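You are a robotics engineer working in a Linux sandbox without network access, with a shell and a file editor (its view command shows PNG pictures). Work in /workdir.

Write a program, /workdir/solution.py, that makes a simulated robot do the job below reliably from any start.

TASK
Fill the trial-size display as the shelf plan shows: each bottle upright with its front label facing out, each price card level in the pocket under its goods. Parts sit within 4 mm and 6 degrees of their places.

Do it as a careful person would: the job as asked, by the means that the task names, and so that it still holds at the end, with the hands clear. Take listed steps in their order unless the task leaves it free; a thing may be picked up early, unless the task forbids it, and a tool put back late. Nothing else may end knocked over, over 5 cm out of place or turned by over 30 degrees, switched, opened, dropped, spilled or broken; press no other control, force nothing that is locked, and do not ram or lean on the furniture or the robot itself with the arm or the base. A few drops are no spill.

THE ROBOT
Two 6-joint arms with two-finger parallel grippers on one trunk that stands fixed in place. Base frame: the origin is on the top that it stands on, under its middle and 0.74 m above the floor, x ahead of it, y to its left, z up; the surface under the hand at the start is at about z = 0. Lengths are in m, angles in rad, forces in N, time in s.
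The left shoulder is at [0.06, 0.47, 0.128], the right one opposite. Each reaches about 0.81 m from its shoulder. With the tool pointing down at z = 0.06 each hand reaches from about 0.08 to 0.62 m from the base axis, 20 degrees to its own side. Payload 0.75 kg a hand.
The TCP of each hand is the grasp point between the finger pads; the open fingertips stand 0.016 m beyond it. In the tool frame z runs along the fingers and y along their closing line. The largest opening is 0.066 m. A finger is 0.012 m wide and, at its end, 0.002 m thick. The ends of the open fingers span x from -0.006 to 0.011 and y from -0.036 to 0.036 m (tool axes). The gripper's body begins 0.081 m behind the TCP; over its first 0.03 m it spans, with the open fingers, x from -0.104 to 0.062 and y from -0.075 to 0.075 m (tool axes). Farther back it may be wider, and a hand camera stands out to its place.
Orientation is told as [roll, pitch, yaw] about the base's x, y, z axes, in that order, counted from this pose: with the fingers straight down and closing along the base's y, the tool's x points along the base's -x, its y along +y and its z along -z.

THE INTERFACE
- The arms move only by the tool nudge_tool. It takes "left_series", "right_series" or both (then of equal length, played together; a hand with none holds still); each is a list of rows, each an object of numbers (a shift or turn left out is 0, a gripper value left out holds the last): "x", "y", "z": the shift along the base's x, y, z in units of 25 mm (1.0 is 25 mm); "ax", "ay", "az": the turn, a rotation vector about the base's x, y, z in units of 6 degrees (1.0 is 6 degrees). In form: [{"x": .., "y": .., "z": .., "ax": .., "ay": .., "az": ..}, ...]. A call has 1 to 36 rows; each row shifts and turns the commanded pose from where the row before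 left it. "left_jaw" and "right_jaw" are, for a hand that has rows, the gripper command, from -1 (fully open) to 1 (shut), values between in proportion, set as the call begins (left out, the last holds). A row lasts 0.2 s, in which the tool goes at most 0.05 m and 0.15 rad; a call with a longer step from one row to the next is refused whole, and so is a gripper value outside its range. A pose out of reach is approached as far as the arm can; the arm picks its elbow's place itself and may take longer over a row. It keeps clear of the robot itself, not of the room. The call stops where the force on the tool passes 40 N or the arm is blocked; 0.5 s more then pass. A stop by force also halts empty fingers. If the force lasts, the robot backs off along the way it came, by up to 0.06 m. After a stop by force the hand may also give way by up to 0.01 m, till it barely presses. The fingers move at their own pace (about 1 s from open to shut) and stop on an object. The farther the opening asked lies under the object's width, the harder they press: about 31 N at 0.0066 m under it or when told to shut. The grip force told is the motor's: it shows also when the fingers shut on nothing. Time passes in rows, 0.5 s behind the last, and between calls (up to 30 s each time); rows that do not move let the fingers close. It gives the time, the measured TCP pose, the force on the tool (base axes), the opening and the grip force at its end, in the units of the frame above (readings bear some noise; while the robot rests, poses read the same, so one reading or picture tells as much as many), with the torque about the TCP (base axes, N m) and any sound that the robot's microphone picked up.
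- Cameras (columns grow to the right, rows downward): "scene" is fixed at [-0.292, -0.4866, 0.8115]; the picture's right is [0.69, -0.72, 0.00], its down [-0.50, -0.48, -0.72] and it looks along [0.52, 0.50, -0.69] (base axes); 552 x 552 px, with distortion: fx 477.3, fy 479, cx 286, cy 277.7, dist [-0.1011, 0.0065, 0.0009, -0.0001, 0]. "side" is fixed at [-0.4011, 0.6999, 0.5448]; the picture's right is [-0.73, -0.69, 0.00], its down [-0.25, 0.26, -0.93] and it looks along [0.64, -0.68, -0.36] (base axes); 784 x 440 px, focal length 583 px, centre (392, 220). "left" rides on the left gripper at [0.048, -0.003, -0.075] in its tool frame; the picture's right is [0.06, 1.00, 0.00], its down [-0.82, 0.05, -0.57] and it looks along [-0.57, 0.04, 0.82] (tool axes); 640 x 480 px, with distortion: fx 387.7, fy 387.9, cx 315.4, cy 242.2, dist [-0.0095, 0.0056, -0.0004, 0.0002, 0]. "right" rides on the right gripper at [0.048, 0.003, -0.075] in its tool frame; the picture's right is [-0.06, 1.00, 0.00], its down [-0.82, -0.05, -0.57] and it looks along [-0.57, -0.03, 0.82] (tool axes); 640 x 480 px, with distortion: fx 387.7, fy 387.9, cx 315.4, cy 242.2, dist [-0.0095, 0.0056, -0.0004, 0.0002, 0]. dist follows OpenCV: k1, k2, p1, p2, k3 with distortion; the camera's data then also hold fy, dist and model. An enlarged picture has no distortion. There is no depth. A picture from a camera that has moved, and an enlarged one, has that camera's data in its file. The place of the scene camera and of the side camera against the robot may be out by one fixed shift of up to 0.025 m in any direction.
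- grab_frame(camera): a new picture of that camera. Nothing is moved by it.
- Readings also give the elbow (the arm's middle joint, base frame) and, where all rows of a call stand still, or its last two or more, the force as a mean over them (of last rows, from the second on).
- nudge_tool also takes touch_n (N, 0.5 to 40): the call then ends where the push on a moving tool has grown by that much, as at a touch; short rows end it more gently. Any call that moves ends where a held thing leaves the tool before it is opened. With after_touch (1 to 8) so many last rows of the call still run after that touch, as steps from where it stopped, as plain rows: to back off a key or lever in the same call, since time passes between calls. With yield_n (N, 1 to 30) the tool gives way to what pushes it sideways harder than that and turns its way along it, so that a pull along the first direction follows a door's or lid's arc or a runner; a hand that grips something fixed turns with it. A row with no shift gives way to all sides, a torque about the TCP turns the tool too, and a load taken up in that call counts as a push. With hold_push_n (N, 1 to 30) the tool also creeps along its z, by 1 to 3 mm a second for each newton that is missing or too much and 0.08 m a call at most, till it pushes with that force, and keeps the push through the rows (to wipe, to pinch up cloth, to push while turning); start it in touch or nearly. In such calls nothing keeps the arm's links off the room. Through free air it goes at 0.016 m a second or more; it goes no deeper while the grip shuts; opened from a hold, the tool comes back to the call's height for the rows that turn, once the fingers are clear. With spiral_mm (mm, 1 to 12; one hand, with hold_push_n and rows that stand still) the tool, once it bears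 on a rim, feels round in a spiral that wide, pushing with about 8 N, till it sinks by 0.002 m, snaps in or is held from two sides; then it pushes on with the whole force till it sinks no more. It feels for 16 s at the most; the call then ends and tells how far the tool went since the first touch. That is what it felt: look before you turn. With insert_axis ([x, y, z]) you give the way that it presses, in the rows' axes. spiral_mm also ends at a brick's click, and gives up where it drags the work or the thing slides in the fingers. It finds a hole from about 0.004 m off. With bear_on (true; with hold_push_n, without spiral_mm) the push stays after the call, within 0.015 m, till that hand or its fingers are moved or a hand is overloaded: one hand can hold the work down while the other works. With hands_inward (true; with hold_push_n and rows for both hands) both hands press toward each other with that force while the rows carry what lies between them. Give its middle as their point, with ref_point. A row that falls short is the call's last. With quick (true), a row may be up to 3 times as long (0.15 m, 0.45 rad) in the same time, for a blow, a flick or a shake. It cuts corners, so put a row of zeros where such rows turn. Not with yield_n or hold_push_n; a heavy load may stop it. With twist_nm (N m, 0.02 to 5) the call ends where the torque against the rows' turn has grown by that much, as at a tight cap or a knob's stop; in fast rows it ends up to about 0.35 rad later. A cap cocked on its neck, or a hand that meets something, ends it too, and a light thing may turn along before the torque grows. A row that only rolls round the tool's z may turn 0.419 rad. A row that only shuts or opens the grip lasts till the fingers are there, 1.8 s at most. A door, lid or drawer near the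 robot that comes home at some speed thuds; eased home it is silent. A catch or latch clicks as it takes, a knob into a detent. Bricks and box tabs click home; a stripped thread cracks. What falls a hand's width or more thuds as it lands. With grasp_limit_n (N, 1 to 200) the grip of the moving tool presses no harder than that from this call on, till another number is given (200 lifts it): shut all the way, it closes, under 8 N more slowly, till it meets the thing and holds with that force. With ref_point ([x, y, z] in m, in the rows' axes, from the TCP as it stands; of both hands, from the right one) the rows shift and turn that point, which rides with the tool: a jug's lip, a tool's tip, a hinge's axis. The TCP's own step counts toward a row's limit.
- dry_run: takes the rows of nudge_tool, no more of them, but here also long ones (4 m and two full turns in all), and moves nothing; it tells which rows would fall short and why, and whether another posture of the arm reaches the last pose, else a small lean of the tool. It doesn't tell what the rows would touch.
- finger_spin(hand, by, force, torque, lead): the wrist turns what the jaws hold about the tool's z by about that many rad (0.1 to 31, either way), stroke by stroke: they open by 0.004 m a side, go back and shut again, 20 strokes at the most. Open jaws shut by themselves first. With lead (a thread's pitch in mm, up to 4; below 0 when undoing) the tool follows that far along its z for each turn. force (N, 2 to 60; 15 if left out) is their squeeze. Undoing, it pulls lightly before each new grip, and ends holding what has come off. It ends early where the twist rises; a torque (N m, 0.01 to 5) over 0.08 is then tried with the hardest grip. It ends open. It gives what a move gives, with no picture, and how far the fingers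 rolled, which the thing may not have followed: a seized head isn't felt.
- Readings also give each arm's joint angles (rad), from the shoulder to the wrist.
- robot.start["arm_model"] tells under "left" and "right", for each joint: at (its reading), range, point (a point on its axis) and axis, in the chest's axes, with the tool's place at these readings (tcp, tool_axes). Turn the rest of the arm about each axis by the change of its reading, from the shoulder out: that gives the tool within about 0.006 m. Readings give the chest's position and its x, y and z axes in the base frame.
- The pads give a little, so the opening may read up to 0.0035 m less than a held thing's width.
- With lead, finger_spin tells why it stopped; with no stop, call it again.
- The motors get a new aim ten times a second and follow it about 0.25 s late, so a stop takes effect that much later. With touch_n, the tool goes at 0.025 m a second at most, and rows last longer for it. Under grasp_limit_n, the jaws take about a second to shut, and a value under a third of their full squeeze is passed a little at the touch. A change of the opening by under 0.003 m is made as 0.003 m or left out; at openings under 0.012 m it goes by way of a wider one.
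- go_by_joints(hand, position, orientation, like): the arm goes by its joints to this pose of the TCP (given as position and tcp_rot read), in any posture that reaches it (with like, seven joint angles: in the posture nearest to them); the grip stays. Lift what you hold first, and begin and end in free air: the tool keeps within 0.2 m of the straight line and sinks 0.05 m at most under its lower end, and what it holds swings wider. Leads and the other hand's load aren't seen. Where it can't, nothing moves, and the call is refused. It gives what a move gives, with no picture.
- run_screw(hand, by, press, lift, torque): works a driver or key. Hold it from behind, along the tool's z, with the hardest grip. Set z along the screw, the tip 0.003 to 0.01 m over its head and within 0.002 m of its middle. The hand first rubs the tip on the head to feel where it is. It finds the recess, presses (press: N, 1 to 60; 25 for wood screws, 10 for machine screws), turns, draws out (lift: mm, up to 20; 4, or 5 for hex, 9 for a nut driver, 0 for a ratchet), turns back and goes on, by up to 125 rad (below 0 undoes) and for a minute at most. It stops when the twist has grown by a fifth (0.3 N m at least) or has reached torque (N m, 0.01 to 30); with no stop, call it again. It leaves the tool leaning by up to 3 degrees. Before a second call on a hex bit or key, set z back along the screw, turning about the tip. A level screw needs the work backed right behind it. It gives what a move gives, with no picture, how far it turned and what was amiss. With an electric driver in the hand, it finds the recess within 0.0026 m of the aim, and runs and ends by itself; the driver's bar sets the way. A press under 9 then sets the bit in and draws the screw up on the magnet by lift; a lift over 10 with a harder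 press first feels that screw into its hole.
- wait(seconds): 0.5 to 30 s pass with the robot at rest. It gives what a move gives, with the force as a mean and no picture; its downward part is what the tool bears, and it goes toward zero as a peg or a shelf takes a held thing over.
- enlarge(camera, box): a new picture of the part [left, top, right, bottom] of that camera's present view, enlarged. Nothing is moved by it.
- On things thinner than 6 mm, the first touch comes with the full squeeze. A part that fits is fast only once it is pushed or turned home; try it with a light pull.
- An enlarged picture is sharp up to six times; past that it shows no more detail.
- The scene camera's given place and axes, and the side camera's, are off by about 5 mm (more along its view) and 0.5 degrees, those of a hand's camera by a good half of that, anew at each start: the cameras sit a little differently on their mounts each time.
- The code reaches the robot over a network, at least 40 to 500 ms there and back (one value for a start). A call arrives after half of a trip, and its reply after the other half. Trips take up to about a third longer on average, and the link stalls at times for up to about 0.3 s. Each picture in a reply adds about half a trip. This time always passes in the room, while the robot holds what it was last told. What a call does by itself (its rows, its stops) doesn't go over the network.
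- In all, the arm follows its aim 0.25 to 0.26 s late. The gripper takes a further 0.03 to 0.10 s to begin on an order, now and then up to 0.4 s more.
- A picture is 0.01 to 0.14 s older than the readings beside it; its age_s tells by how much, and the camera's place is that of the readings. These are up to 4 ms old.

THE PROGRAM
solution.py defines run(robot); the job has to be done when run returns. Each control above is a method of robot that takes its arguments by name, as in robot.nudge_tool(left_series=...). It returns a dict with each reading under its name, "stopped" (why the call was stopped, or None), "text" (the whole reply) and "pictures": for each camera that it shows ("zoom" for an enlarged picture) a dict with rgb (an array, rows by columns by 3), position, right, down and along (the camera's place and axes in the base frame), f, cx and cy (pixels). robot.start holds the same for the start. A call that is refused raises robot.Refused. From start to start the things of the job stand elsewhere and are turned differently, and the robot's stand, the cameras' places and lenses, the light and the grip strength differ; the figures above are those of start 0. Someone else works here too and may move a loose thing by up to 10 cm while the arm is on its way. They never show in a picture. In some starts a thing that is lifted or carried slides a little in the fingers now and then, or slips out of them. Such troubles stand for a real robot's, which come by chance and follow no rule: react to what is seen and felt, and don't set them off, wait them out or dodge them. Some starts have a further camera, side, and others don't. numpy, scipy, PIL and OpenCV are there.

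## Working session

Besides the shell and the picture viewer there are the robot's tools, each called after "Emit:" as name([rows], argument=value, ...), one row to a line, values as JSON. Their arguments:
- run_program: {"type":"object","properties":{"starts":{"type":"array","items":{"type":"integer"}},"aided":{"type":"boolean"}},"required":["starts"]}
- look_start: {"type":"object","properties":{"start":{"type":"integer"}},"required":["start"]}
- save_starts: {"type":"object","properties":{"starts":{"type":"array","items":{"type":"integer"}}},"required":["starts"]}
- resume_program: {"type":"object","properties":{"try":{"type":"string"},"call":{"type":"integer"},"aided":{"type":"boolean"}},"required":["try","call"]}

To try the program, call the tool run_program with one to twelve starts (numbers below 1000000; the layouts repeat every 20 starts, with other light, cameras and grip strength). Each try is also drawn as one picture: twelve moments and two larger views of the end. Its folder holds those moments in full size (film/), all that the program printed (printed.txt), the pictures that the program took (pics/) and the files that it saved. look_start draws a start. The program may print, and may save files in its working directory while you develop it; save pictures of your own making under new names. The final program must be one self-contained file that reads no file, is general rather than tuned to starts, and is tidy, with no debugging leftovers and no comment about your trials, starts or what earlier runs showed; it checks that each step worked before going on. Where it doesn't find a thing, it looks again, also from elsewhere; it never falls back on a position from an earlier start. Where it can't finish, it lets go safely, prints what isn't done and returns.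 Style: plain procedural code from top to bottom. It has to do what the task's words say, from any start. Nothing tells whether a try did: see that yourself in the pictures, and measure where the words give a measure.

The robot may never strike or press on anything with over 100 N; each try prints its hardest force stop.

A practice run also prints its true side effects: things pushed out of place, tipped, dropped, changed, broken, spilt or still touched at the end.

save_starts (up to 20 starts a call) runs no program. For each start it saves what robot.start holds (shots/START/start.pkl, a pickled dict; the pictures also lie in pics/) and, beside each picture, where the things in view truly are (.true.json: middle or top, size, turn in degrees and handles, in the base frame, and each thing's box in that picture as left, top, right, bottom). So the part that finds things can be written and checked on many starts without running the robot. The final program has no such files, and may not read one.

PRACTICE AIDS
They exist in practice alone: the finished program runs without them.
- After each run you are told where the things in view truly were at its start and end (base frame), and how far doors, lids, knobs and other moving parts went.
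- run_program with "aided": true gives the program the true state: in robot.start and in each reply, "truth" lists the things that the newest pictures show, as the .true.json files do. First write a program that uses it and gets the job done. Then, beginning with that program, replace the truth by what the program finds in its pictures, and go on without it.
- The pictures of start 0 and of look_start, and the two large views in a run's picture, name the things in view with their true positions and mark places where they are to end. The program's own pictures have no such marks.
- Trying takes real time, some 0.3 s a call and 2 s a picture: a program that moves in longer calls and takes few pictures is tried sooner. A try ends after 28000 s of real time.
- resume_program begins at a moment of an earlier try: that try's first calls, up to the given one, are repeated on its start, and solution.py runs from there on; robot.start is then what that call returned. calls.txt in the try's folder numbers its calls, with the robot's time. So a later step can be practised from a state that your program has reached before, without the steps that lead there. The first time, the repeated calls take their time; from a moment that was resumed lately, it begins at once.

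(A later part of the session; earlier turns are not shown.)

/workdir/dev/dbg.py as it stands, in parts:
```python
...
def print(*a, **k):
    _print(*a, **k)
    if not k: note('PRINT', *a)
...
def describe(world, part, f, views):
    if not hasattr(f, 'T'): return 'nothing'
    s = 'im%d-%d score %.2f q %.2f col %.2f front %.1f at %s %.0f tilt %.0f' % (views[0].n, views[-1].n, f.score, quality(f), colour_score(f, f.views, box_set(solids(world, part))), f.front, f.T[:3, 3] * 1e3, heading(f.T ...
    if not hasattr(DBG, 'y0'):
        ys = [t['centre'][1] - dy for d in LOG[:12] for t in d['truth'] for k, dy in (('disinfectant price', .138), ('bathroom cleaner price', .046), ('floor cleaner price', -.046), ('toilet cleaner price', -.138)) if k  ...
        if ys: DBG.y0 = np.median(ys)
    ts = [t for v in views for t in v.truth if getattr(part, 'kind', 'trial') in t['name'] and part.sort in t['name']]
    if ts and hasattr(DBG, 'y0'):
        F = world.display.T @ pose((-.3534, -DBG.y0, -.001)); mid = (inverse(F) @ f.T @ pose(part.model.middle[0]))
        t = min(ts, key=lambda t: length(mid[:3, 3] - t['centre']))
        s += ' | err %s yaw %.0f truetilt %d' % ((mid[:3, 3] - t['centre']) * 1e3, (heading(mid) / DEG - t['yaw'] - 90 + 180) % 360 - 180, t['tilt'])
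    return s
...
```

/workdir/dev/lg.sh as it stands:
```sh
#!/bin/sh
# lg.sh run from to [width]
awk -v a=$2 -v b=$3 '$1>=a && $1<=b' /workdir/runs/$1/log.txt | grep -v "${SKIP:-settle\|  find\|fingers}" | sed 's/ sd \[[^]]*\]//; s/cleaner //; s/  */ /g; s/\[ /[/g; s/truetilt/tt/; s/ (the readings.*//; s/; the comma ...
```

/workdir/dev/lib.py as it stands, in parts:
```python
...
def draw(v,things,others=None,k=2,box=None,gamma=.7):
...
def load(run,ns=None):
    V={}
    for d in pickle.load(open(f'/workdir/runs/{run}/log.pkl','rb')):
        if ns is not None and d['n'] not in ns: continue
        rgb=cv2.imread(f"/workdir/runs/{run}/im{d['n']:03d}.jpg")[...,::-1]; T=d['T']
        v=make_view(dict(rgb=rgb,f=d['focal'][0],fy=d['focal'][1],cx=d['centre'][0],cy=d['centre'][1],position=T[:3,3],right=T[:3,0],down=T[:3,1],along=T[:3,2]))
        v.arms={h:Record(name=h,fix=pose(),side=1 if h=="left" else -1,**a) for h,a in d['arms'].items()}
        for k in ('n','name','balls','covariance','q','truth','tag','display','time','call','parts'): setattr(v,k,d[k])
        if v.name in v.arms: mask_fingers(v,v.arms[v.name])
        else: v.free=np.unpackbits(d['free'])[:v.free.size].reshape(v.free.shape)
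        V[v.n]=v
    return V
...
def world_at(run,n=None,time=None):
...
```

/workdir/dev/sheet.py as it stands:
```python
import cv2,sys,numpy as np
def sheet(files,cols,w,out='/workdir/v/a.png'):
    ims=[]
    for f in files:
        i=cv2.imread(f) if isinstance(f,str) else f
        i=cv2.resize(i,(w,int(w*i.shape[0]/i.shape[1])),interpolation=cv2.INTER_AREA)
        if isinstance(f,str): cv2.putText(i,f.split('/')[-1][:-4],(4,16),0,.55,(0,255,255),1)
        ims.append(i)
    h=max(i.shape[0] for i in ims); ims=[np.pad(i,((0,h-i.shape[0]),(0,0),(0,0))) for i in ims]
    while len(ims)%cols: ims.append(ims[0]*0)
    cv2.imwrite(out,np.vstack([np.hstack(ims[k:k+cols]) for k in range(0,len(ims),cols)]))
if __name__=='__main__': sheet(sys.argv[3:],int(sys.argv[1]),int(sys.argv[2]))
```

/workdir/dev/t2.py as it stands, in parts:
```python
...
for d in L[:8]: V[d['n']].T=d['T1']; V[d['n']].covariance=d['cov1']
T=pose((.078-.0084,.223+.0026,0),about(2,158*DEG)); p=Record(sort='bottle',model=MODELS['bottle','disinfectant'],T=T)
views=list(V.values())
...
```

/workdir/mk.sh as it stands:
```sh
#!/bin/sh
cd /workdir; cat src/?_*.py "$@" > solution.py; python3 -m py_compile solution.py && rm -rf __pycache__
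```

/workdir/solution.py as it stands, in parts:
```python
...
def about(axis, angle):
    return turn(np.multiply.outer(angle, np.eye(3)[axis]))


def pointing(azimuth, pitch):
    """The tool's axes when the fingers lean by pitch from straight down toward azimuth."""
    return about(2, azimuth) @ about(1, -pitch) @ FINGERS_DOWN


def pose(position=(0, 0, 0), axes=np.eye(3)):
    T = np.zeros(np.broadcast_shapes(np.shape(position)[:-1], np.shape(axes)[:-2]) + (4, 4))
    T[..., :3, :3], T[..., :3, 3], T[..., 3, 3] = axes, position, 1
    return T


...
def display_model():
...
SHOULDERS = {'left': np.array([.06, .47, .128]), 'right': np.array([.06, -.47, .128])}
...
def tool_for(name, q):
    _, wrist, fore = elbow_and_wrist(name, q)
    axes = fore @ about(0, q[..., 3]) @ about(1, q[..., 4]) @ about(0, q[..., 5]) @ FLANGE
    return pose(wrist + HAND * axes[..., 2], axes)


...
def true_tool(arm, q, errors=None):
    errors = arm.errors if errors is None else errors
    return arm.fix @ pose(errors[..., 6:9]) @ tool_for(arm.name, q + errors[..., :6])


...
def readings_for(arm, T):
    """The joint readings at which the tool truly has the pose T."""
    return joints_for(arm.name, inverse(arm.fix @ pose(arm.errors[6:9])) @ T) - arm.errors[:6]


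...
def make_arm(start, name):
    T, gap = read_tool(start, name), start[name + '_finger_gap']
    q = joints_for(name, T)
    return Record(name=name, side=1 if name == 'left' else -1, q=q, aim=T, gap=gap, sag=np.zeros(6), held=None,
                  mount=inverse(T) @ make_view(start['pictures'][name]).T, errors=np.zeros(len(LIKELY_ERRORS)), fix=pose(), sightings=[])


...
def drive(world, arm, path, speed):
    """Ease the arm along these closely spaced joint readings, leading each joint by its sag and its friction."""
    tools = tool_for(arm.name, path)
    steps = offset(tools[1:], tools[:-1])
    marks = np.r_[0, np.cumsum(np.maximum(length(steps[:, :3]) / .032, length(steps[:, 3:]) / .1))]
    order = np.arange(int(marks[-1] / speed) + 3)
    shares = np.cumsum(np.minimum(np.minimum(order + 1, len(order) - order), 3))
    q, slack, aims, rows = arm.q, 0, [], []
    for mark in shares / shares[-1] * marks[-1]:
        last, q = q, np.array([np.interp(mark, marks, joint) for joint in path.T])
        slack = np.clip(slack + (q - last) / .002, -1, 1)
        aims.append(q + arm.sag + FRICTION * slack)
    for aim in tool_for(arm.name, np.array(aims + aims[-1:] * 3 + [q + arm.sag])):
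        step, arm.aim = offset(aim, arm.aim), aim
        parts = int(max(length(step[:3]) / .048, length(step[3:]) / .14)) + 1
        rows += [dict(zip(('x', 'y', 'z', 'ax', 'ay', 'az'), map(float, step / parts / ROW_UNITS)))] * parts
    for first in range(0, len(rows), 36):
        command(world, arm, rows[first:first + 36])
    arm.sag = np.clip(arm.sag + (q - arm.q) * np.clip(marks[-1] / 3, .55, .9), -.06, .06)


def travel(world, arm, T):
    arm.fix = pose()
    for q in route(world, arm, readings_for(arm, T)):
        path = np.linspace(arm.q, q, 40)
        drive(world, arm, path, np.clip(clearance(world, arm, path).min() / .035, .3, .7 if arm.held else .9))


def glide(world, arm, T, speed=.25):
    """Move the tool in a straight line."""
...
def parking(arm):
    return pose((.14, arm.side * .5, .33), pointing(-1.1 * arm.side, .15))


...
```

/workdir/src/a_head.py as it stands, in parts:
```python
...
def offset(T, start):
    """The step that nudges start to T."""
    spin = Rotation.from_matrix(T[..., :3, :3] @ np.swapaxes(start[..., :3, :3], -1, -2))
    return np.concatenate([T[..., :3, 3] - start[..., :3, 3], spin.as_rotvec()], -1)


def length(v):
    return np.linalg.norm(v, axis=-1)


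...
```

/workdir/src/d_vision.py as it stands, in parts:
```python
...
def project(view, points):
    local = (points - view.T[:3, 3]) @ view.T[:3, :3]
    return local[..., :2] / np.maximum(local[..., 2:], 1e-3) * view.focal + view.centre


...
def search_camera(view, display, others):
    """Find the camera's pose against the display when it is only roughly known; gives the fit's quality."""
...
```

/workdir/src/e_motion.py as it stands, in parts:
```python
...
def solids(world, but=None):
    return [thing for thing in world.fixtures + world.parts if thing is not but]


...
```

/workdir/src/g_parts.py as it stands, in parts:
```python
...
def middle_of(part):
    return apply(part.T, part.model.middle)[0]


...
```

View /workdir/v/a.png

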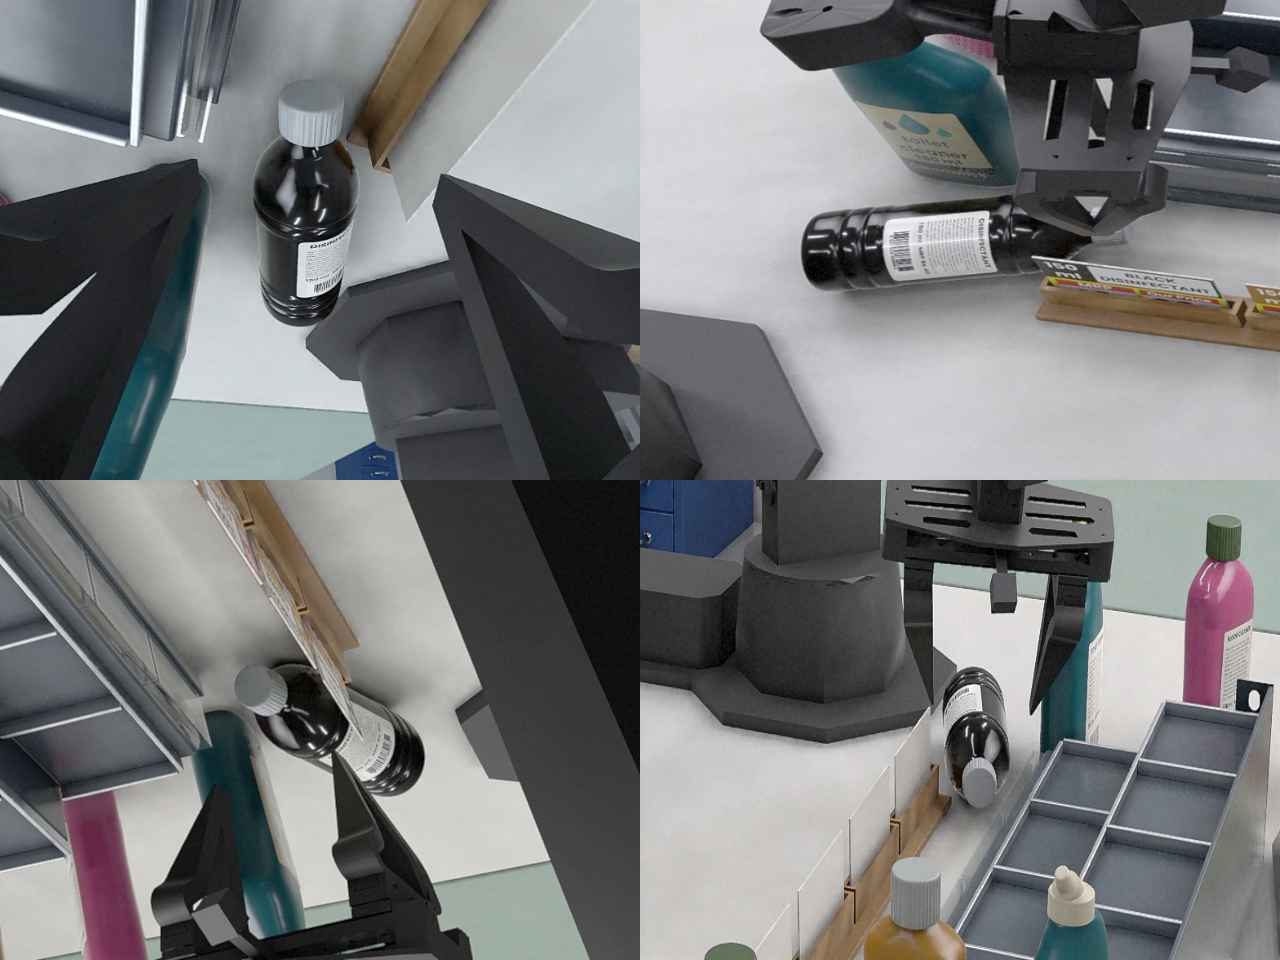

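```bash
cd /workdir; f(){ awk -v p="$2" '/PRINT|STOP/{print prev; print $0} !/settle|fingers|  find|to go|watch/{prev=$0}' runs/$1/log.txt | sed 's/ sd \[[^]]*\]//; s/cleaner //; s/  */ /g; s/\[ /[/g; s/truetilt/tt/; s/ moved \[[^]]*\]//; s/disinfectant/dis/g' | cut -c1-200; }; f 015_start117; echo; f 015_start102;  echo; f 015_start107
```

```text
877 locate dis card im136-137 score 0.45 q 0.41 col -0.29 front 1.0 at [188.9 304.7 3.1] -1 tilt 2 | err [-2.3 -0.1 -1.4] yaw -0 tt 3 le26/50 si98/244
877 PRINT pick: the dis card is not to be seen where it was
928 locate dis card im148-149 score 0.47 q 0.39 col -0.30 front 1.0 at [193. 304.7 4.1] -1 tilt 6 | err [0.2 -1.2 -0.5] yaw -1 tt 3 le29/48 si81/225
928 PRINT pick: the dis card is not to be seen where it was
981 locate dis card im160-161 score 0.45 q 0.40 col -0.34 front 1.0 at [192. 303.1 4.4] -3 tilt 6 | err [-0.5 -3.1 -0.2] yaw -2 tt 3 le25/48 si89/229
981 PRINT pick: the dis card is not to be seen where it was
1789 locate bathroom bottle im304-306 score 0.44 q 0.42 col 0.15 front -0.0 at [488.3 462.6 0.9] -46 tilt 0 | err [-0.5 1.5 1.9] yaw 0 tt 0 le52/75 sc134/198 si15/200
1789 PRINT pick: the bathroom bottle is not to be seen where it was
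1822 locate bathroom bottle im316-318 score 0.45 q 0.43 col 0.17 front -0.1 at [488.2 462.3 0.9] -46 tilt 0 | err [-0.6 1.3 1.8] yaw 0 tt 0 le48/58 sc135/199 si17/202
1822 PRINT pick: the bathroom bottle is not to be seen where it was
1855 locate bathroom bottle im328-330 score 0.45 q 0.42 col 0.15 front -0.0 at [488.2 461.9 0.8] -46 tilt 0 | err [-0.5 0.9 1.7] yaw -0 tt 0 le54/76 sc135/199 si16/201
1855 PRINT pick: the bathroom bottle is not to be seen where it was
2162 locate dis bottle im408-408 score 0.71 q 0.70 col 0.49 front 0.0 at [527.1 -103.6 -0. ] 126 tilt 0 | err [0.3 -1. 0.9] yaw -60 tt 0 ri46/57
2162 PRINT pick: the dis bottle is not where it was
2532 locate dis bottle im490-491 score 0.49 q 0.51 col 0.30 front 0.0 at [525.6 -102.1 -0. ] -73 tilt 0 | err [-1. 0.4 0.9] yaw 100 tt 0 ri47/57 si9/44
2532 PRINT pick: the dis bottle is not to be seen where it was
2574 locate dis bottle im501-502 score 0.47 q 0.51 col 0.25 front 0.0 at [526.7 -103. -0.1] -173 tilt 0 | err [-0.1 -0.6 0.8] yaw 0 tt 0 ri47/57 si9/44
2574 PRINT pick: the dis bottle is not to be seen where it was
2610 locate dis bottle im512-512 score 0.71 q 0.70 col 0.49 front 0.0 at [527.3 -102.9 -0. ] 142 tilt 0 | err [0.5 -0.4 0.9] yaw -45 tt 0 ri46/56
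2610 PRINT pick: the dis bottle is not where it was
2652 locate dis bottle im522-523 score 0.53 q 0.60 col 0.27 front 0.0 at [526.3 -103.9 0. ] -76 tilt 0 | err [-0.5 -1.4 0.9] yaw 98 tt 0 ri74/80 si5/44
2652 PRINT pick: the dis bottle is not where it was
2695 locate dis bottle im533-534 score 0.46 q 0.58 col 0.15 front 0.0 at [526.4 -103.6 -0. ] -175 tilt 0 | err [-0.4 -1.1 0.9] yaw -2 tt 0 ri74/80 si3/44
2695 PRINT pick: the dis bottle is not to be seen where it was
2745 locate dis bottle im544-544 score 0.67 q 0.71 col 0.40 front 0.0 at [526.6 -103.4 0. ] 120 tilt 0 | err [-0.1 -0.9 0.9] yaw -66 tt 0 ri44/53
2745 PRINT pick: the dis bottle is not where it was
2826 held41 dis bottle im556-558 score 0.29 q 0.44 col 0.15 front -0.9 at [89.3 127.8 26.1] -106 tilt 1 | err [-1.6 3.6 -2.1] yaw -30 tt 0 ri43/55 sc63/86 si14/127
2826 PRINT deliver: the dis bottle is not to be seen in the fingers
3029 held41 dis bottle im598-601 score 0.49 q 0.49 col 0.27 front 0.2 at [317.5 211.7 46.4] -2 tilt 0 | err [-0.4 0.5 0.3] yaw 1 tt 0 le51/91 sc59/100 ri69/117 si22/94
3029 PRINT deliver: the dis bottle is not to be seen in the fingers
3270 FINAL bathroom 2 tries 1 miss 0.15 [0.7 0. ] (0.115, 0.0, 0)
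3270 PRINT cpu 538 pics 644 calls 1782 time 3269.8

1475 held1 dis bottle im218-220 score 0.73 q 0.62 col 0.51 front 0.7 at [407.2 66.9 72.3] -0 tilt 0 | err [-0.7 -0.4 1.2] yaw 1 tt 0 le42/78 ri82/114 si16/25
1478 PRINT deliver: the dis bottle does not go where it should
2018 held1 dis bottle im325-327 score 0.75 q 0.64 col 0.57 front 0.3 at [405.3 69.3 72.3] 0 tilt 1 | err [-1.1 -0.3 1.2] yaw 1 tt 0 le44/78 ri79/115 si47/64
2021 PRINT deliver: the dis bottle does not go where it should
2541 held1 dis bottle im433-435 score 0.83 q 0.67 col 0.67 front 0.6 at [403.7 69.9 72.4] 0 tilt 1 | err [-1.4 -0.9 1.3] yaw 1 tt 1 le45/78 ri100/140 si47/62
2544 PRINT deliver: the dis bottle does not go where it should
2755 CARRY call 1675 bathroom bottle right cost 0.9 [220.9 -204.4 -1.2] -> [408.9 -114.4 71.2] az 15 pitch 7 cpu 2.8
2768 STOP call 1677 None [('left_contact_force', [1.2, 0.9, -1.4]), ('left_gripper_force', 0.1), ('left hand out of reach, approached as far as the arm can', 'row 24 (row 24: joint 5 at its end (1 is 
2768 STOP call 1677 None [('left_contact_force', [1.2, 0.9, -1.4]), ('left_gripper_force', 0.1), ('left hand out of reach, approached as far as the arm can', 'row 24 (row 24: joint 5 at its end (1 is 
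2768 PRINT pick: the left arm stopped: out of reach
3280 locate dis bottle im601-602 score 0.67 q 0.55 col 0.61 front 0.0 at [536.7 -269.9 0.1] 101 tilt 0 | err [0.6 -1.1 1. ] yaw 170 tt 0 ri33/58 sc36/62
3280 PRINT pick: the dis bottle is not where it was
3757 held41 dis bottle im687-690 score 0.41 q 0.40 col 0.33 front -0.3 at [342.5 65.1 46. ] -1 tilt 1 | err [-0.4 -0.3 0.9] yaw -3 tt 0 ri26/52 sc25/49 le68/127 si29/133
3757 PRINT deliver: the dis bottle is not to be seen in the fingers
3808 held41 dis bottle im695-698 score 0.40 q 0.40 col 0.32 front -0.3 at [342.4 66.5 49.8] 1 tilt 1 | err [-0.1 -0.7 0.7] yaw -1 tt 2 ri29/54 sc18/45 le67/116 si32/142
3808 PRINT deliver: the dis bottle is not to be seen in the fingers
3852 held41 dis bottle im702-704 score 0.37 q 0.42 col 0.26 front -0.5 at [341.7 64.8 47.8] 1 tilt 1 | err [0.2 -0.7 0.7] yaw 1 tt 1 ri26/52 le81/132 si33/140
3852 PRINT deliver: the dis bottle is not to be seen in the fingers
4357 FINAL bathroom 2 tries 1 miss 0.44 [1.7 0. ] (0.115, 0.0, 0)
4357 PRINT cpu 486 pics 802 calls 2589 time 4357.4

116 CARRY call 37 dis card left cost 6.7 [192.6 212.3 3. ] -> [269.7 119.7 11.3] az 90 pitch 30 cpu 0.0
126 PRINT pick: the left arm cannot get there
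163 CARRY call 62 dis card left cost 7.4 [190.2 212.6 3.7] -> [269.7 119.7 11.3] az 90 pitch 30 cpu 0.0
175 PRINT pick: the left arm cannot get there
1766 FINAL bathroom 2 tries 1 miss 0.34 [0.7 -1. ] (0.115, 1.0, 0)
1766 PRINT cpu 120 pics 408 calls 1135 time 1765.8
```

```bash
cd /workdir/dev; cat > t1.py <<'EOF'
from lib import *
import sys
ims=[]
for run,n,kind in [a.split(':') for a in sys.argv[1:]]:
    n=int(n); v=load(run,[n])[n]; L=pickle.load(open(f'/workdir/runs/{run}/log.pkl','rb')); v.T=L[n-1]['T1']; w=world_at(run,n=n)
    ps=[p for p in w.parts if kind in p.name.replace(' ','_')]
    p=min(ps,key=lambda p:length(project(v,middle_of(p))-np.array(v.rgb.shape[1::-1])/2)) if v.name not in v.arms else min(ps,key=lambda p:length(middle_of(p)-v.T[:3,3]))
    im=draw(v,[p],solids(w),k=1)
    for b in v.balls:
        d=(b[:3]-v.T[:3,3])@v.T[:3,2]
        if d>.05:
            u=project(v,b[:3])
            if abs(u).max()<5000: cv2.circle(im,tuple(int(a) for a in u),int(b[3]*v.focal[0]/d),(255,200,0),1)
    im=cv2.resize(im,(int(im.shape[1]*400/im.shape[0]),400)); c=im.shape[1]//2; im=cv2.getRectSubPix(im,(480,400),(c,200)); cv2.putText(im,f'{run[-3:]} {n} {v.name}',(5,20),0,.6,(0,255,255),2); ims.append(im)
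while len(ims)%3: ims.append(0*ims[0])
cv2.imwrite('/workdir/v/a.png',cv2.vconcat([cv2.hconcat(ims[k:k+3]) for k in range(0,len(ims),3)]))
EOF
python3 t1.py 015_start117:137:disinfectant_card 015_start117:306:bathroom_cleaner_bottle 015_start117:491:disinfectant_bottle 015_start117:558:disinfectant_bottle 015_start117:601:disinfectant_bottle 015_start102:690:disinfectant_bottle
```

```text
(no output)
```

View /workdir/v/a.png

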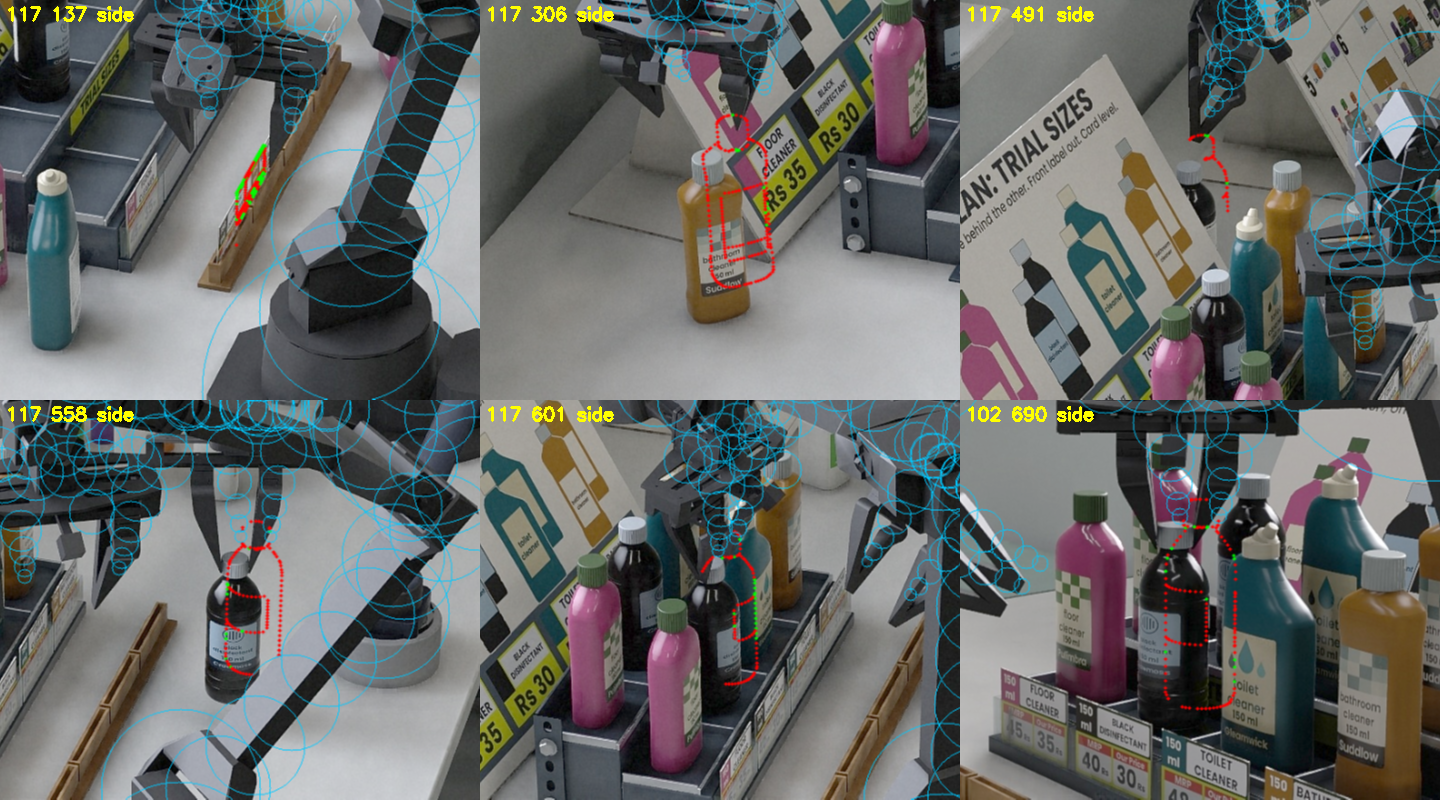

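```bash
cd /workdir/dev; grep -h survey ../runs/015*/log.txt | cut -c1-175; cat > t2.py <<'EOF'
from lib import *
import time
ims=[]
for run in ('015_start117','015_start102'):
    V=load(run,range(1,9)); L=pickle.load(open(f'/workdir/runs/{run}/log.pkl','rb')); disp=Record(model=D,T=L[9]['display'])
    v=[v for v in V.values() if v.name=='side'][0]; T0=v.T; print(v.T[:3,3],v.T[:3,2])
    s=search_camera(v,disp,[]); print(run,s,disp.support,offset(v.T,T0)*[1e3,1e3,1e3,57,57,57], offset(L[v.n-1]['T1'],T0)*1e3)
    ims.append(cv2.resize(draw(v,[disp],k=2,box=True),(600,600)))
cv2.imwrite('/workdir/v/a.png',cv2.hconcat(ims))
EOF
python3 t2.py
```

```text
55 survey [('scene', True), ('right', True), ('left', True), ('side', True), ('left', True), ('left', True), ('right', True), ('right', True)] [348.2 -23.6] 0.3 [array([ -3.1,
48 survey [('scene', True), ('right', True), ('left', True), ('side', False), ('left', True), ('left', True), ('right', True), ('right', True)] [365.5  20.7] -0.2 [array([-18.
46 survey [('scene', True), ('right', True), ('left', True), ('side', True), ('left', True), ('left', True), ('right', True), ('right', True)] [345.   82.6] -0.1 [array([ -4.9
48 survey [('scene', True), ('right', True), ('left', True), ('side', False), ('left', True), ('left', True), ('right', True), ('right', True)] [357.  135.5] 0.5 [array([  0.3
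48 survey [('scene', True), ('right', True), ('left', True), ('side', True), ('left', True), ('left', True), ('right', True), ('right', True)] [342.4  74.7] -0.0 [array([-19.5
47 survey [('scene', True), ('right', True), ('left', True), ('side', False), ('left', True), ('left', True), ('right', False), ('right', True)] [340.8 165.7] -0.4 [array([-10
[-0.46  2.45  1.51] [ 0.26 -0.83 -0.5 ]
015_start117 0.379754618630537 [[999.   406.24]] [186.37  22.86  12.05  -1.19   4.31  -1.9 ] [0. 0. 0. 0. 0. 0.]
[-0.31 -0.69  0.35] [ 0.61  0.77 -0.17]
015_start102 0.2862882605393742 [[204.    56.18]] [ -3.99 -18.13  12.24   0.15  -0.4   -0.48] [ 0.  0.  0. -0.  0.  0.]
```

View /workdir/v/a.png

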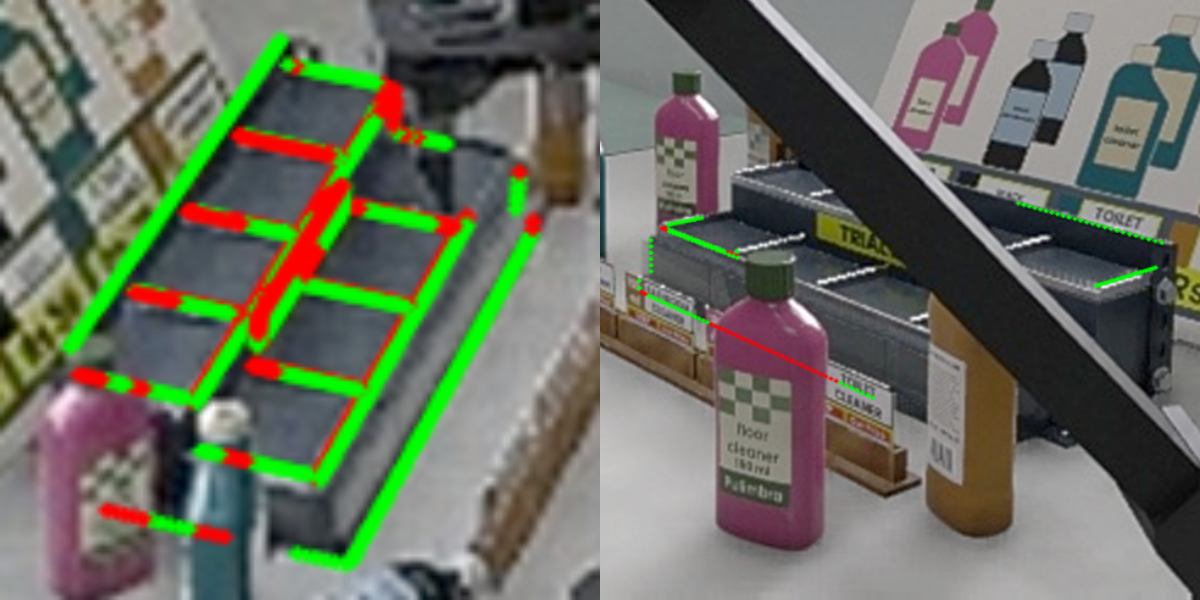

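```bash
cd /workdir/dev; python3 - <<'EOF'
import pickle,glob,numpy as np
np.set_printoptions(precision=2,suppress=True)
for s in range(20):
    d=pickle.load(open(f'/workdir/shots/{s}/start.pkl','rb'))['pictures']
    print(s,[(n,np.array(d[n]['position']),int(d[n]['f']),d[n]['rgb'].shape[:2]) for n in ('scene','side') if n in d])
EOF
```

```text
0 [('scene', array([-0.29, -0.49,  0.81]), 477, (552, 552)), ('side', array([-0.4 ,  0.7 ,  0.54]), 583, (440, 784))]
1 [('scene', array([-0.11,  0.6 ,  0.9 ]), 490, (552, 552)), ('side', array([0.16, 0.96, 0.44]), 604, (440, 784))]
2 [('scene', array([-0.3 , -0.56,  0.65]), 522, (552, 552)), ('side', array([ 0.5 , -0.75,  0.55]), 571, (440, 784))]
3 [('scene', array([-0.26,  0.61,  0.78]), 542, (552, 552)), ('side', array([-0.46,  1.48,  0.78]), 604, (440, 784))]
4 [('scene', array([-0.08, -0.49,  0.9 ]), 526, (552, 552)), ('side', array([0.34, 1.27, 0.46]), 604, (440, 784))]
5 [('scene', array([-0.07,  0.01,  0.64]), 328, (552, 552)), ('side', array([-0.41, -0.83,  0.6 ]), 604, (440, 784))]
6 [('scene', array([-0.27,  0.49,  0.88]), 516, (552, 552)), ('side', array([ 0.14, -0.88,  0.35]), 604, (440, 784))]
7 [('scene', array([-0.16, -0.46,  0.76]), 534, (552, 552)), ('side', array([0.02, 0.86, 0.5 ]), 604, (440, 784))]
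8 [('scene', array([-0.63,  1.56,  1.43]), 685, (552, 552)), ('side', array([0.25, 0.93, 0.41]), 604, (440, 784))]
9 [('scene', array([-0.29, -0.43,  0.69]), 445, (552, 552)), ('side', array([0.12, 0.93, 0.51]), 604, (440, 784))]
10 [('scene', array([-0.07,  0.02,  0.64]), 353, (552, 552)), ('side', array([ 0.31, -0.75,  0.51]), 604, (440, 784))]
11 [('scene', array([0.66, 0.64, 0.7 ]), 537, (552, 552)), ('side', array([-0.63,  1.82,  1.02]), 604, (440, 784))]
12 [('scene', array([-0.36,  0.79,  1.05]), 619, (552, 552)), ('side', array([-0.15, -0.72,  0.41]), 604, (440, 784))]
13 [('scene', array([-0.12, -0.3 ,  0.9 ]), 479, (552, 552)), ('side', array([-0.54, -0.81,  0.52]), 604, (440, 784))]
14 [('scene', array([-0.08,  0.01,  0.63]), 310, (552, 552)), ('side', array([ 0.32, -0.74,  0.49]), 604, (440, 784))]
15 [('scene', array([0.63, 0.74, 0.66]), 481, (552, 552)), ('side', array([-0.77,  1.32,  0.47]), 604, (440, 784))]
16 [('scene', array([0.51, 0.54, 0.96]), 517, (552, 552)), ('side', array([-0.03,  0.1 ,  1.12]), 484, (440, 784))]
17 [('scene', array([ 0.55, -0.47,  0.71]), 562, (552, 552)), ('side', array([-0.6 ,  2.07,  0.62]), 604, (440, 784))]
18 [('scene', array([-0.3 ,  0.76,  1.12]), 584, (552, 552)), ('side', array([-0.26, -0.65,  0.35]), 604, (440, 784))]
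19 [('scene', array([-0.27, -0.56,  0.63]), 493, (552, 552)), ('side', array([-0.65,  0.87,  0.65]), 604, (440, 784))]
```

```bash
cd /workdir; SKIP="  find\|fingers" dev/lg.sh 015_start102 940 1130 200 | sed 's/ score.* at / /; s/ bottle//' | cut -c1-150 | head -60
```

```text
957 settle 1 [-2.2 -0.5 4.6 0.4 -0.1 -0.2] [-0.4 0.1 1.5 0.2 0.2 0.1] [8.8, -10.5, 5.0]
966 held41 disinfectant im146-147 [409.2 65.7 102.9] 0 tilt 0 | err [-1. 0.1 1.8] yaw 0 tt 0 moved [0.8 -0.7 2. -0.1 -0.2 0.2] le38/77 ri89/119
966 to go [-0.4 0.1 31.7 0. 0.1 0.4]
981 settle 6 [-0.3 0.1 25.7 0. 0.1 0.4] [-1.8 2.4 0.1 0.6 0.6 0.2] [-1.5, 1.5, -4.1]
984 held41 disinfectant im148-149 [406.6 69.5 77.5] 0 tilt 1 | err [-1.1 0. 1.4] yaw 0 tt 1 moved [0.2 0.1 0.3 0.2 -0.1 0.3] le39/78 ri77/118
984 to go [-3.1 3.9 6.3 0.8 0.6 0.5]
998 settle 6 [-1.8 2.1 0.4 0.8 0.6 0.5] [-1.7 2.7 1.7 0.7 0.3 0.1] [-2.3, 3.1, -6.6]
1000 held1 disinfectant im150-151 [406.7 69.8 79.4] 0 tilt 1 | err [-0.9 -0.6 1.3] yaw 1 tt 1 moved [-0.4 -0.2 0.6 -0.1 0.3 0.1] le42/77 ri79/117
1000 to go [-2.9 4.2 8.2 0.7 0.6 0.2]
1013 settle 6 [-1.4 2.6 2.3 0.7 0.6 0.2] [-1.9 2.1 1.5 0.5 0.4 0.1] [5.4, -5.8, 0.9]
1015 held1 disinfectant im152-153 [407. 68.8 78.7] -0 tilt 1 | err [-1. -0.4 1.6] yaw 1 tt 0 moved [0.2 0.1 0.1 0.1 -0.1 -0. ] le43/79 ri77/117
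1015 to go [-2.6 3.3 7.5 0.6 0.3 0. ]
1027 settle 6 [-1.9 1.9 1.6 0.6 0.3 0. ] [-0.9 2.7 1. 0.6 0.4 0. ] [-1.3, 0.8, -3.0]
1030 held1 disinfectant im154-155 [407.6 70. 78.1] -0 tilt 1 | err [-1.3 -0.3 1. ] yaw 1 tt 1 moved [-0.3 0.3 -0. 0.1 -0. 0. ] le43/78 ri75/117
1030 to go [-2.1 4.5 6.9 0.7 0.4 0. ]
1035 held41 disinfectant im156-157 [407.2 68.2 72.4] 0 tilt 0 | err [-0.7 -0.3 1.3] yaw 1 tt 0 moved [-0. -0.3 0. -0.3 0.2 -0. ] le42/77 ri79/114
1035 to go [-2.4 2.6 1.2 -0.1 0.4 0.3]
1052 settle 6 [-3.3 5.1 6.4 0.5 0.9 0.5] [-2. 2.2 0.3 0.7 0.5 0.1] [-2.3, 2.1, -3.9]
1054 held1 disinfectant im158-159 [406.7 69.6 77.8] -0 tilt 1 | err [-1.3 -0. 1.7] yaw 1 tt 1 moved [0.2 0.2 0.4 0.2 -0.2 -0.1] le42/78 ri77/117
1054 to go [-2.9 4. 6.6 0.9 0.3 -0. ]
1066 settle 6 [-2.2 2. 0.7 0.9 0.3 -0. ] [-2. 2.3 -4.2 0.7 0.7 -0.1] [7.0, -7.9, 1.3]
1069 held41 disinfectant im160-161 [405.1 69.2 72.8] -0 tilt 1 | err [-1. -0.9 0.7] yaw 1 tt 1 moved [-0.9 -0.3 -0.1 -0.2 0.4 0.3] le45/79 ri74/111
1069 to go [-4.5 3.6 1.6 0.5 1.1 0.2]
1083 settle 6 [-2. 2.5 -4.3 0.5 1.1 0.2] [-1. 0.3 0.2 0.2 0.1 -0. ] [3.4, -4.0, 1.3]
1085 held41 disinfectant im162-164 [408.5 66.8 77.4] -0 tilt 0 | err [-0.8 -0.2 1.3] yaw 1 tt 1 moved [0.2 0.5 0.1 0.2 -0.1 -0.2] le44/78 ri74/118 si1
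1085 to go [-1.1 1.2 6.2 0.4 0.1 -0.2]
1102 settle 6 [-1. 0.4 0.3 0.4 0.1 -0.2] [-1.1 2. 0.2 0.5 0.4 0.3] [3.1, -3.5, 1.0]
1104 held41 disinfectant im165-166 [408.2 69.2 77.3] -0 tilt 1 | err [-1.1 -0.1 1.2] yaw 1 tt 1 moved [0.6 0.4 -0. 0.1 -0.3 -0.2] le42/77 ri77/117
1104 to go [-1.4 3.7 6.1 0.7 0.1 0.1]
1111 held41 disinfectant im167-168 [408.1 68.2 72.4] -0 tilt 0 | err [-1.2 -0.4 1.3] yaw 1 tt 0 moved [0.2 -0.2 -0.2 -0.1 -0.1 -0.2] le39/78 ri85/117
1111 to go [-1.5 2.7 1.2 0. 0. -0.1]
1128 settle 6 [-3.6 4.6 4.1 0.7 0.7 0.1] [-2.1 2.7 -3.1 1. 0.6 -0.3] [0.3, 0.7, -5.1]
1130 held41 disinfectant im169-170 [405.3 70.5 75.3] 0 tilt 1 | err [-0.7 -0.1 1.2] yaw 1 tt 1 moved [-0.8 0.1 1.3 -0. 0.6 0.7] le46/78 ri72/118
1130 to go [-4.3 4.9 4.1 0.9 1.2 0.4]
```

```bash
cd /workdir/dev; cat > t2.py <<'EOF'
from lib import *
import re
L=pickle.load(open('/workdir/runs/015_start102/log.pkl','rb'))
for n in (146,148,150,152,154,156,158,160,162): print(n,np.round(L[n-1]['arms']['left']['q'],4).tolist())
rows=[]
for run in glob.glob('/workdir/runs/015*'):
    try: L=pickle.load(open(run+'/log.pkl','rb'))
    except: continue
    ts=np.array([d['time'] for d in L])
    for l in open(run+'/log.txt'):
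        m=re.match(r'(\d+)\s+settle (\d+) \[(.*?)\] \[(.*?)\]',l)
        if m:
            t=int(m[1]); k=np.searchsorted(ts,t-.5)
            if k<len(L) and ts[k]<t+3 and 'held' in L[k]['tag']:
                a=[a for a in L[k]['arms'].values() if a['held']][0]; e=np.array(m[4].split(),float)
                rows.append((*a['q'],int(m[2]),length(e[:3]),'card' in a['held']))
R=np.array(rows); print(len(R))
for lo,hi in zip([0,.6,.7,.8,.9,1,1.2,1.5,1.9],[.6,.7,.8,.9,1,1.2,1.5,1.9,3]):
    s=(R[:,2]>=lo)&(R[:,2]<hi)
    if s.any(): print(lo,s.sum(),R[s,6].mean().round(1),np.percentile(R[s,7],[50,90]))
EOF
python3 t2.py; grep "CARRY" ../runs/015_start102/log.txt | grep disinf | cut -c1-150; cd ..; python3 - <<'EOF'
import pickle
d=pickle.load(open('/workdir/shots/0/start.pkl','rb'))
for j in d['arm_model']['left']['joints']: print(j['range'],j['at'])
EOF
```

```text
146 [-0.8767, 0.5316, 0.7705, 0.0222, 1.7427, 2.542]
148 [-0.8754, 0.5028, 0.9046, 0.0196, 1.6516, 2.5384]
150 [-0.8754, 0.4979, 0.9072, 0.0218, 1.6496, 2.5458]
152 [-0.8773, 0.4936, 0.9163, 0.023, 1.6395, 2.546]
154 [-0.8745, 0.4936, 0.9177, 0.0221, 1.6389, 2.5486]
156 [-0.8748, 0.4818, 0.9562, 0.0193, 1.6052, 2.5408]
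158 [-0.8789, 0.4954, 0.9158, 0.0261, 1.6427, 2.5445]
160 [-0.8756, 0.4924, 0.9364, 0.0188, 1.6263, 2.5468]
162 [-0.8805, 0.4927, 0.9222, 0.0286, 1.6263, 2.5464]
227
0 1 6.0 [0.61 0.61]
0.7 12 5.3 [1.08 2.77]
0.8 47 5.7 [3.53 5.17]
0.9 81 5.8 [3.2  4.74]
1 20 4.4 [0.7  2.78]
1.2 22 3.5 [0.53 1.62]
1.5 31 4.0 [0.49 1.07]
1.9 13 4.1 [0.52 0.97]
359 CARRY call 134 disinfectant card left cost 3.8 [215.2 159.4   3.8] -> [293.   66.   11.3] az 90 pitch 7 cpu 0.0
896 CARRY call 453 disinfectant bottle left cost 1.3 [133.5 190.9  -0.2] -> [409.6  65.6  71.2] az 165 pitch -7 cpu 0.0
2809 CARRY call 1698 disinfectant bottle left cost 1.3 [391.3 267.8   0.3] -> [409.6  65.6  71.2] az -60 pitch 15 cpu 0.0
3258 CARRY call 1988 disinfectant bottle right cost 2.4 [ 537.3 -271.     1.2] -> [341.6  65.8  41. ] az 60 pitch 22 cpu 0.0
3642 CARRY call 2211 disinfectant bottle right cost 2.7 [ 538.  -269.9    0.1] -> [341.6  65.8  41. ] az 45 pitch 22 cpu 0.0
3946 CARRY call 2359 disinfectant bottle left cost 1.0 [148.8  58.8  -0.2] -> [341.6  65.8  41. ] az -30 pitch 7 cpu 0.0
4135 CARRY call 2462 disinfectant bottle left cost 1.4 [411.1  63.4  71.9] -> [409.6  65.6  71.2] az -45 pitch 15 cpu 0.0Traceback (most recent call last):
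  File "<stdin>", line 3, in <module>
KeyError: 'joints'
```

```bash
cd /workdir; cat > dev/ext_exp.py <<'EOF'

def run(robot):
    np.set_printoptions(linewidth=200, suppress=True, precision=1)
    start = robot.start
    world = Record(robot=robot, arms=[make_arm(start, name) for name in SHOULDERS], parts=[], places=[],
                   display=Record(model=display_model(), T=pose()), fixtures=[],
                   no_go=[Record(T=pose(), model=Record(boxes=np.array([[(.1, -1, 0), (1, 1, .17)]])))])
    arm = world.arms[0]
    travel(world, world.arms[1], parking(world.arms[1]))
    def at(r): return pose((.06 + .65 * r, .47 - .76 * r, .215), pointing(-.87, -.1))
    travel(world, arm, at(.35))
    for r in (.35, .45, .48, .5, .51, .52, .53, .51, .48):
        T = at(r); goal = readings_for(arm, T); print(r, 'goal q2 %.2f' % goal[2])
        for k in range(5):
            glide(world, arm, T)
            if k in (0, 2, 4): print('   ', offset(true_tool(arm, arm.q), T)[:3] * 1e3, 'sag', arm.sag[[1, 2, 4]] * 1e3, 'aim-read', offset(arm.aim, tool_for('left', arm.q))[:3] * 1e3)
EOF
./mk.sh dev/ext_exp.py; sed -i 's/, -.06, .06)/, -.2, .2)/' solution.py
```

```text
(no output)
```

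Emit:
run_program(starts=[102], aided=true)

```text
start 102: the program crashed; ended at 63 s after 27 calls; force stops 0; side effects: none; picture: runs/016_start102/film.png
truly, at the start (base frame, m): trial floor cleaner bottle middle [0.118, -0.145, 0.073], turned -69.0 degrees; trial floor cleaner bottle middle [0.384, 0.3, 0.073], turned -73.0 degrees; trial floor cleaner price card middle [0.202, -0.016, 0.031], turned -90.0 degrees; trial disinfectant bottle middle [0.122, 0.198, 0.066], turned 71.0 degrees; trial disinfectant bottle middle [0.525, -0.259, 0.066], turned -158.0 degrees; trial disinfectant price card middle [0.202, 0.168, 0.031], turned -90.0 degrees; trial toilet cleaner bottle middle [0.369, -0.256, 0.075], turned 44.0 degrees; trial toilet cleaner bottle middle [0.28, 0.309, 0.075], turned -96.0 degrees; trial toilet cleaner price card middle [0.202, -0.108, 0.031], turned -90.0 degrees; trial bathroom cleaner bottle middle [0.21, -0.196, 0.073], turned 78.0 degrees; trial bathroom cleaner bottle middle [0.466, 0.289, 0.073], turned -96.0 degrees; trial bathroom cleaner price card middle [0.202, 0.076, 0.031], turned -90.0 degrees; shelf plan middle [0.59, 0.03, 0.133], turned -86.0 degrees; lavender tester bottle middle [0.3, -0.405, 0.046], turned -78.0 degrees; sandal tester bottle middle [0.22, -0.405, 0.046], turned -82.0 degrees; lime tester bottle middle [0.38, -0.405, 0.046], turned -110.0 degrees
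truly, at the end (base frame, m): trial floor cleaner bottle middle [0.118, -0.145, 0.073], turned -69.0 degrees; trial floor cleaner bottle middle [0.384, 0.3, 0.073], turned -73.0 degrees; trial floor cleaner price card middle [0.202, -0.016, 0.031], turned -90.0 degrees; trial disinfectant bottle middle [0.122, 0.198, 0.066], turned 71.0 degrees; trial disinfectant bottle middle [0.525, -0.259, 0.066], turned -158.0 degrees; trial disinfectant price card middle [0.202, 0.168, 0.031], turned -90.0 degrees; trial toilet cleaner bottle middle [0.369, -0.256, 0.075], turned 44.0 degrees; trial toilet cleaner bottle middle [0.28, 0.309, 0.075], turned -96.0 degrees; trial toilet cleaner price card middle [0.202, -0.108, 0.031], turned -90.0 degrees; trial bathroom cleaner bottle middle [0.21, -0.196, 0.073], turned 78.0 degrees; trial bathroom cleaner bottle middle [0.466, 0.289, 0.073], turned -96.0 degrees; trial bathroom cleaner price card middle [0.202, 0.076, 0.031], turned -90.0 degrees; shelf plan middle [0.59, 0.03, 0.133], turned -86.0 degrees; sandal tester bottle middle [0.22, -0.405, 0.046], turned -82.0 degrees; green spray cap middle [0.235, -0.48, 0.013], turned -90.0 degrees; lavender tester bottle middle [0.3, -0.405, 0.046], turned -78.0 degrees
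0.35 goal q2 1.58
    [-0.2 -0.3 -0.2] sag [  4.5   6.5 -16.3] aim-read [ 1.4 -1.7 -3.6]
    [ 0.2  0.2 -0.2] sag [  4.4   4.8 -14. ] aim-read [ 1.1 -1.9 -3.1]
    [0.  0.1 0. ] sag [  4.4   4.5 -13.6] aim-read [ 1.1 -1.9 -3. ]
0.45 goal q2 1.06
    [-0.1 -1.4 -3.4] sag [ -1.8   3.7 -11.2] aim-read [ 0.5 -1.4 -0.1]
    [-0.6 -0.5  0.3] sag [ -2.3   4.1 -13.3] aim-read [ 1.6 -1.  -0.5]
    [ 0.1  0.3 -0.2] sag [ -2.8   5.1 -14.8] aim-read [ 1.6 -1.2 -0.3]
0.48 goal q2 0.83
    [ 0.2  0.5 -0.5] sag [ -1.2   1.5 -12.3] aim-read [ 1.3 -1.9  0.2]
    [ 1.  -1.   2.9] sag [ -3.2  10.2 -15.7] aim-read [ 0.1 -1.  -2.8]
    [-0.2  0.2 -0.7] sag [ -6.8  11.8 -16.5] aim-read [ 0.3 -1.3  0.1]
0.5 goal q2 0.60
    [ 0.9 -1.4 -1.6] sag [-14.5  22.6 -21.2] aim-read [-0.8 -0.3  1.6]
    [-0.1 -1.  -0.1] sag [-17.9  15.9 -15.5] aim-read [0.  0.8 4.5]
    [-0.4  1.5  6. ] sag [-12.2  16.5 -18. ] aim-read [ 0.6 -1.3 -1.3]
0.51 goal q2 0.42
    [0.  0.9 5. ] sag [-14.1  30.4 -26.6] aim-read [ 0.5 -1.9 -3.4]
    [ 0.2 -0.3 -7.1] sag [-15.8   3.8 -11.6] aim-read [ 0.  -0.6 10.1]
    [-0.4 -0.3  6.7] sag [-22.7  47.1 -34.3] aim-read [ 0.6 -0.6 -4.3]
0.52 goal q2 0.20
Traceback (most recent call last):
  File "solution.py", line 1737, in run
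    glide(world, arm, T)
    ~~~~~^^^^^^^^^^^^^^^
  File "solution.py", line 923, in glide
    raise Trouble('out of the %s arm\'s reach' % arm.name)
<run_path>.Trouble: out of the left arm's reach
```

```bash
cd /workdir; cat > dev/ext_exp.py <<'EOF'

def run(robot):
    np.set_printoptions(linewidth=200, suppress=True, precision=0)
    start = robot.start
    world = Record(robot=robot, arms=[make_arm(start, name) for name in SHOULDERS], parts=[], places=[],
                   display=Record(model=display_model(), T=pose()), fixtures=[],
                   no_go=[Record(T=pose(), model=Record(boxes=np.array([[(.1, -1, 0), (1, 1, .17)]])))])
    arm = world.arms[0]
    print(start['left_position'], start['left_tcp_rot'], start['right_position'], start['right_tcp_rot'])
    travel(world, world.arms[1], parking(world.arms[1]))
    def at(r, az): return pose((.06 + .65 * r, .47 - .76 * r, .215), pointing(-.87, -.1) @ about(2, az))
    for az in (0, 1.3, 2.5, -1.3, -2.5):
        T = at(.46, az); travel(world, arm, T)
        for k in range(5):
            glide(world, arm, T)
            if k in (0, 4): print(az, 'joint miss', (readings_for(arm, T) - arm.q) * 1e3, 'sag', arm.sag * 1e3)
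EOF
./mk.sh dev/ext_exp.py; sed -i 's/, -.06, .06)/, -.2, .2)/' solution.py
```

```text
(no output)
```

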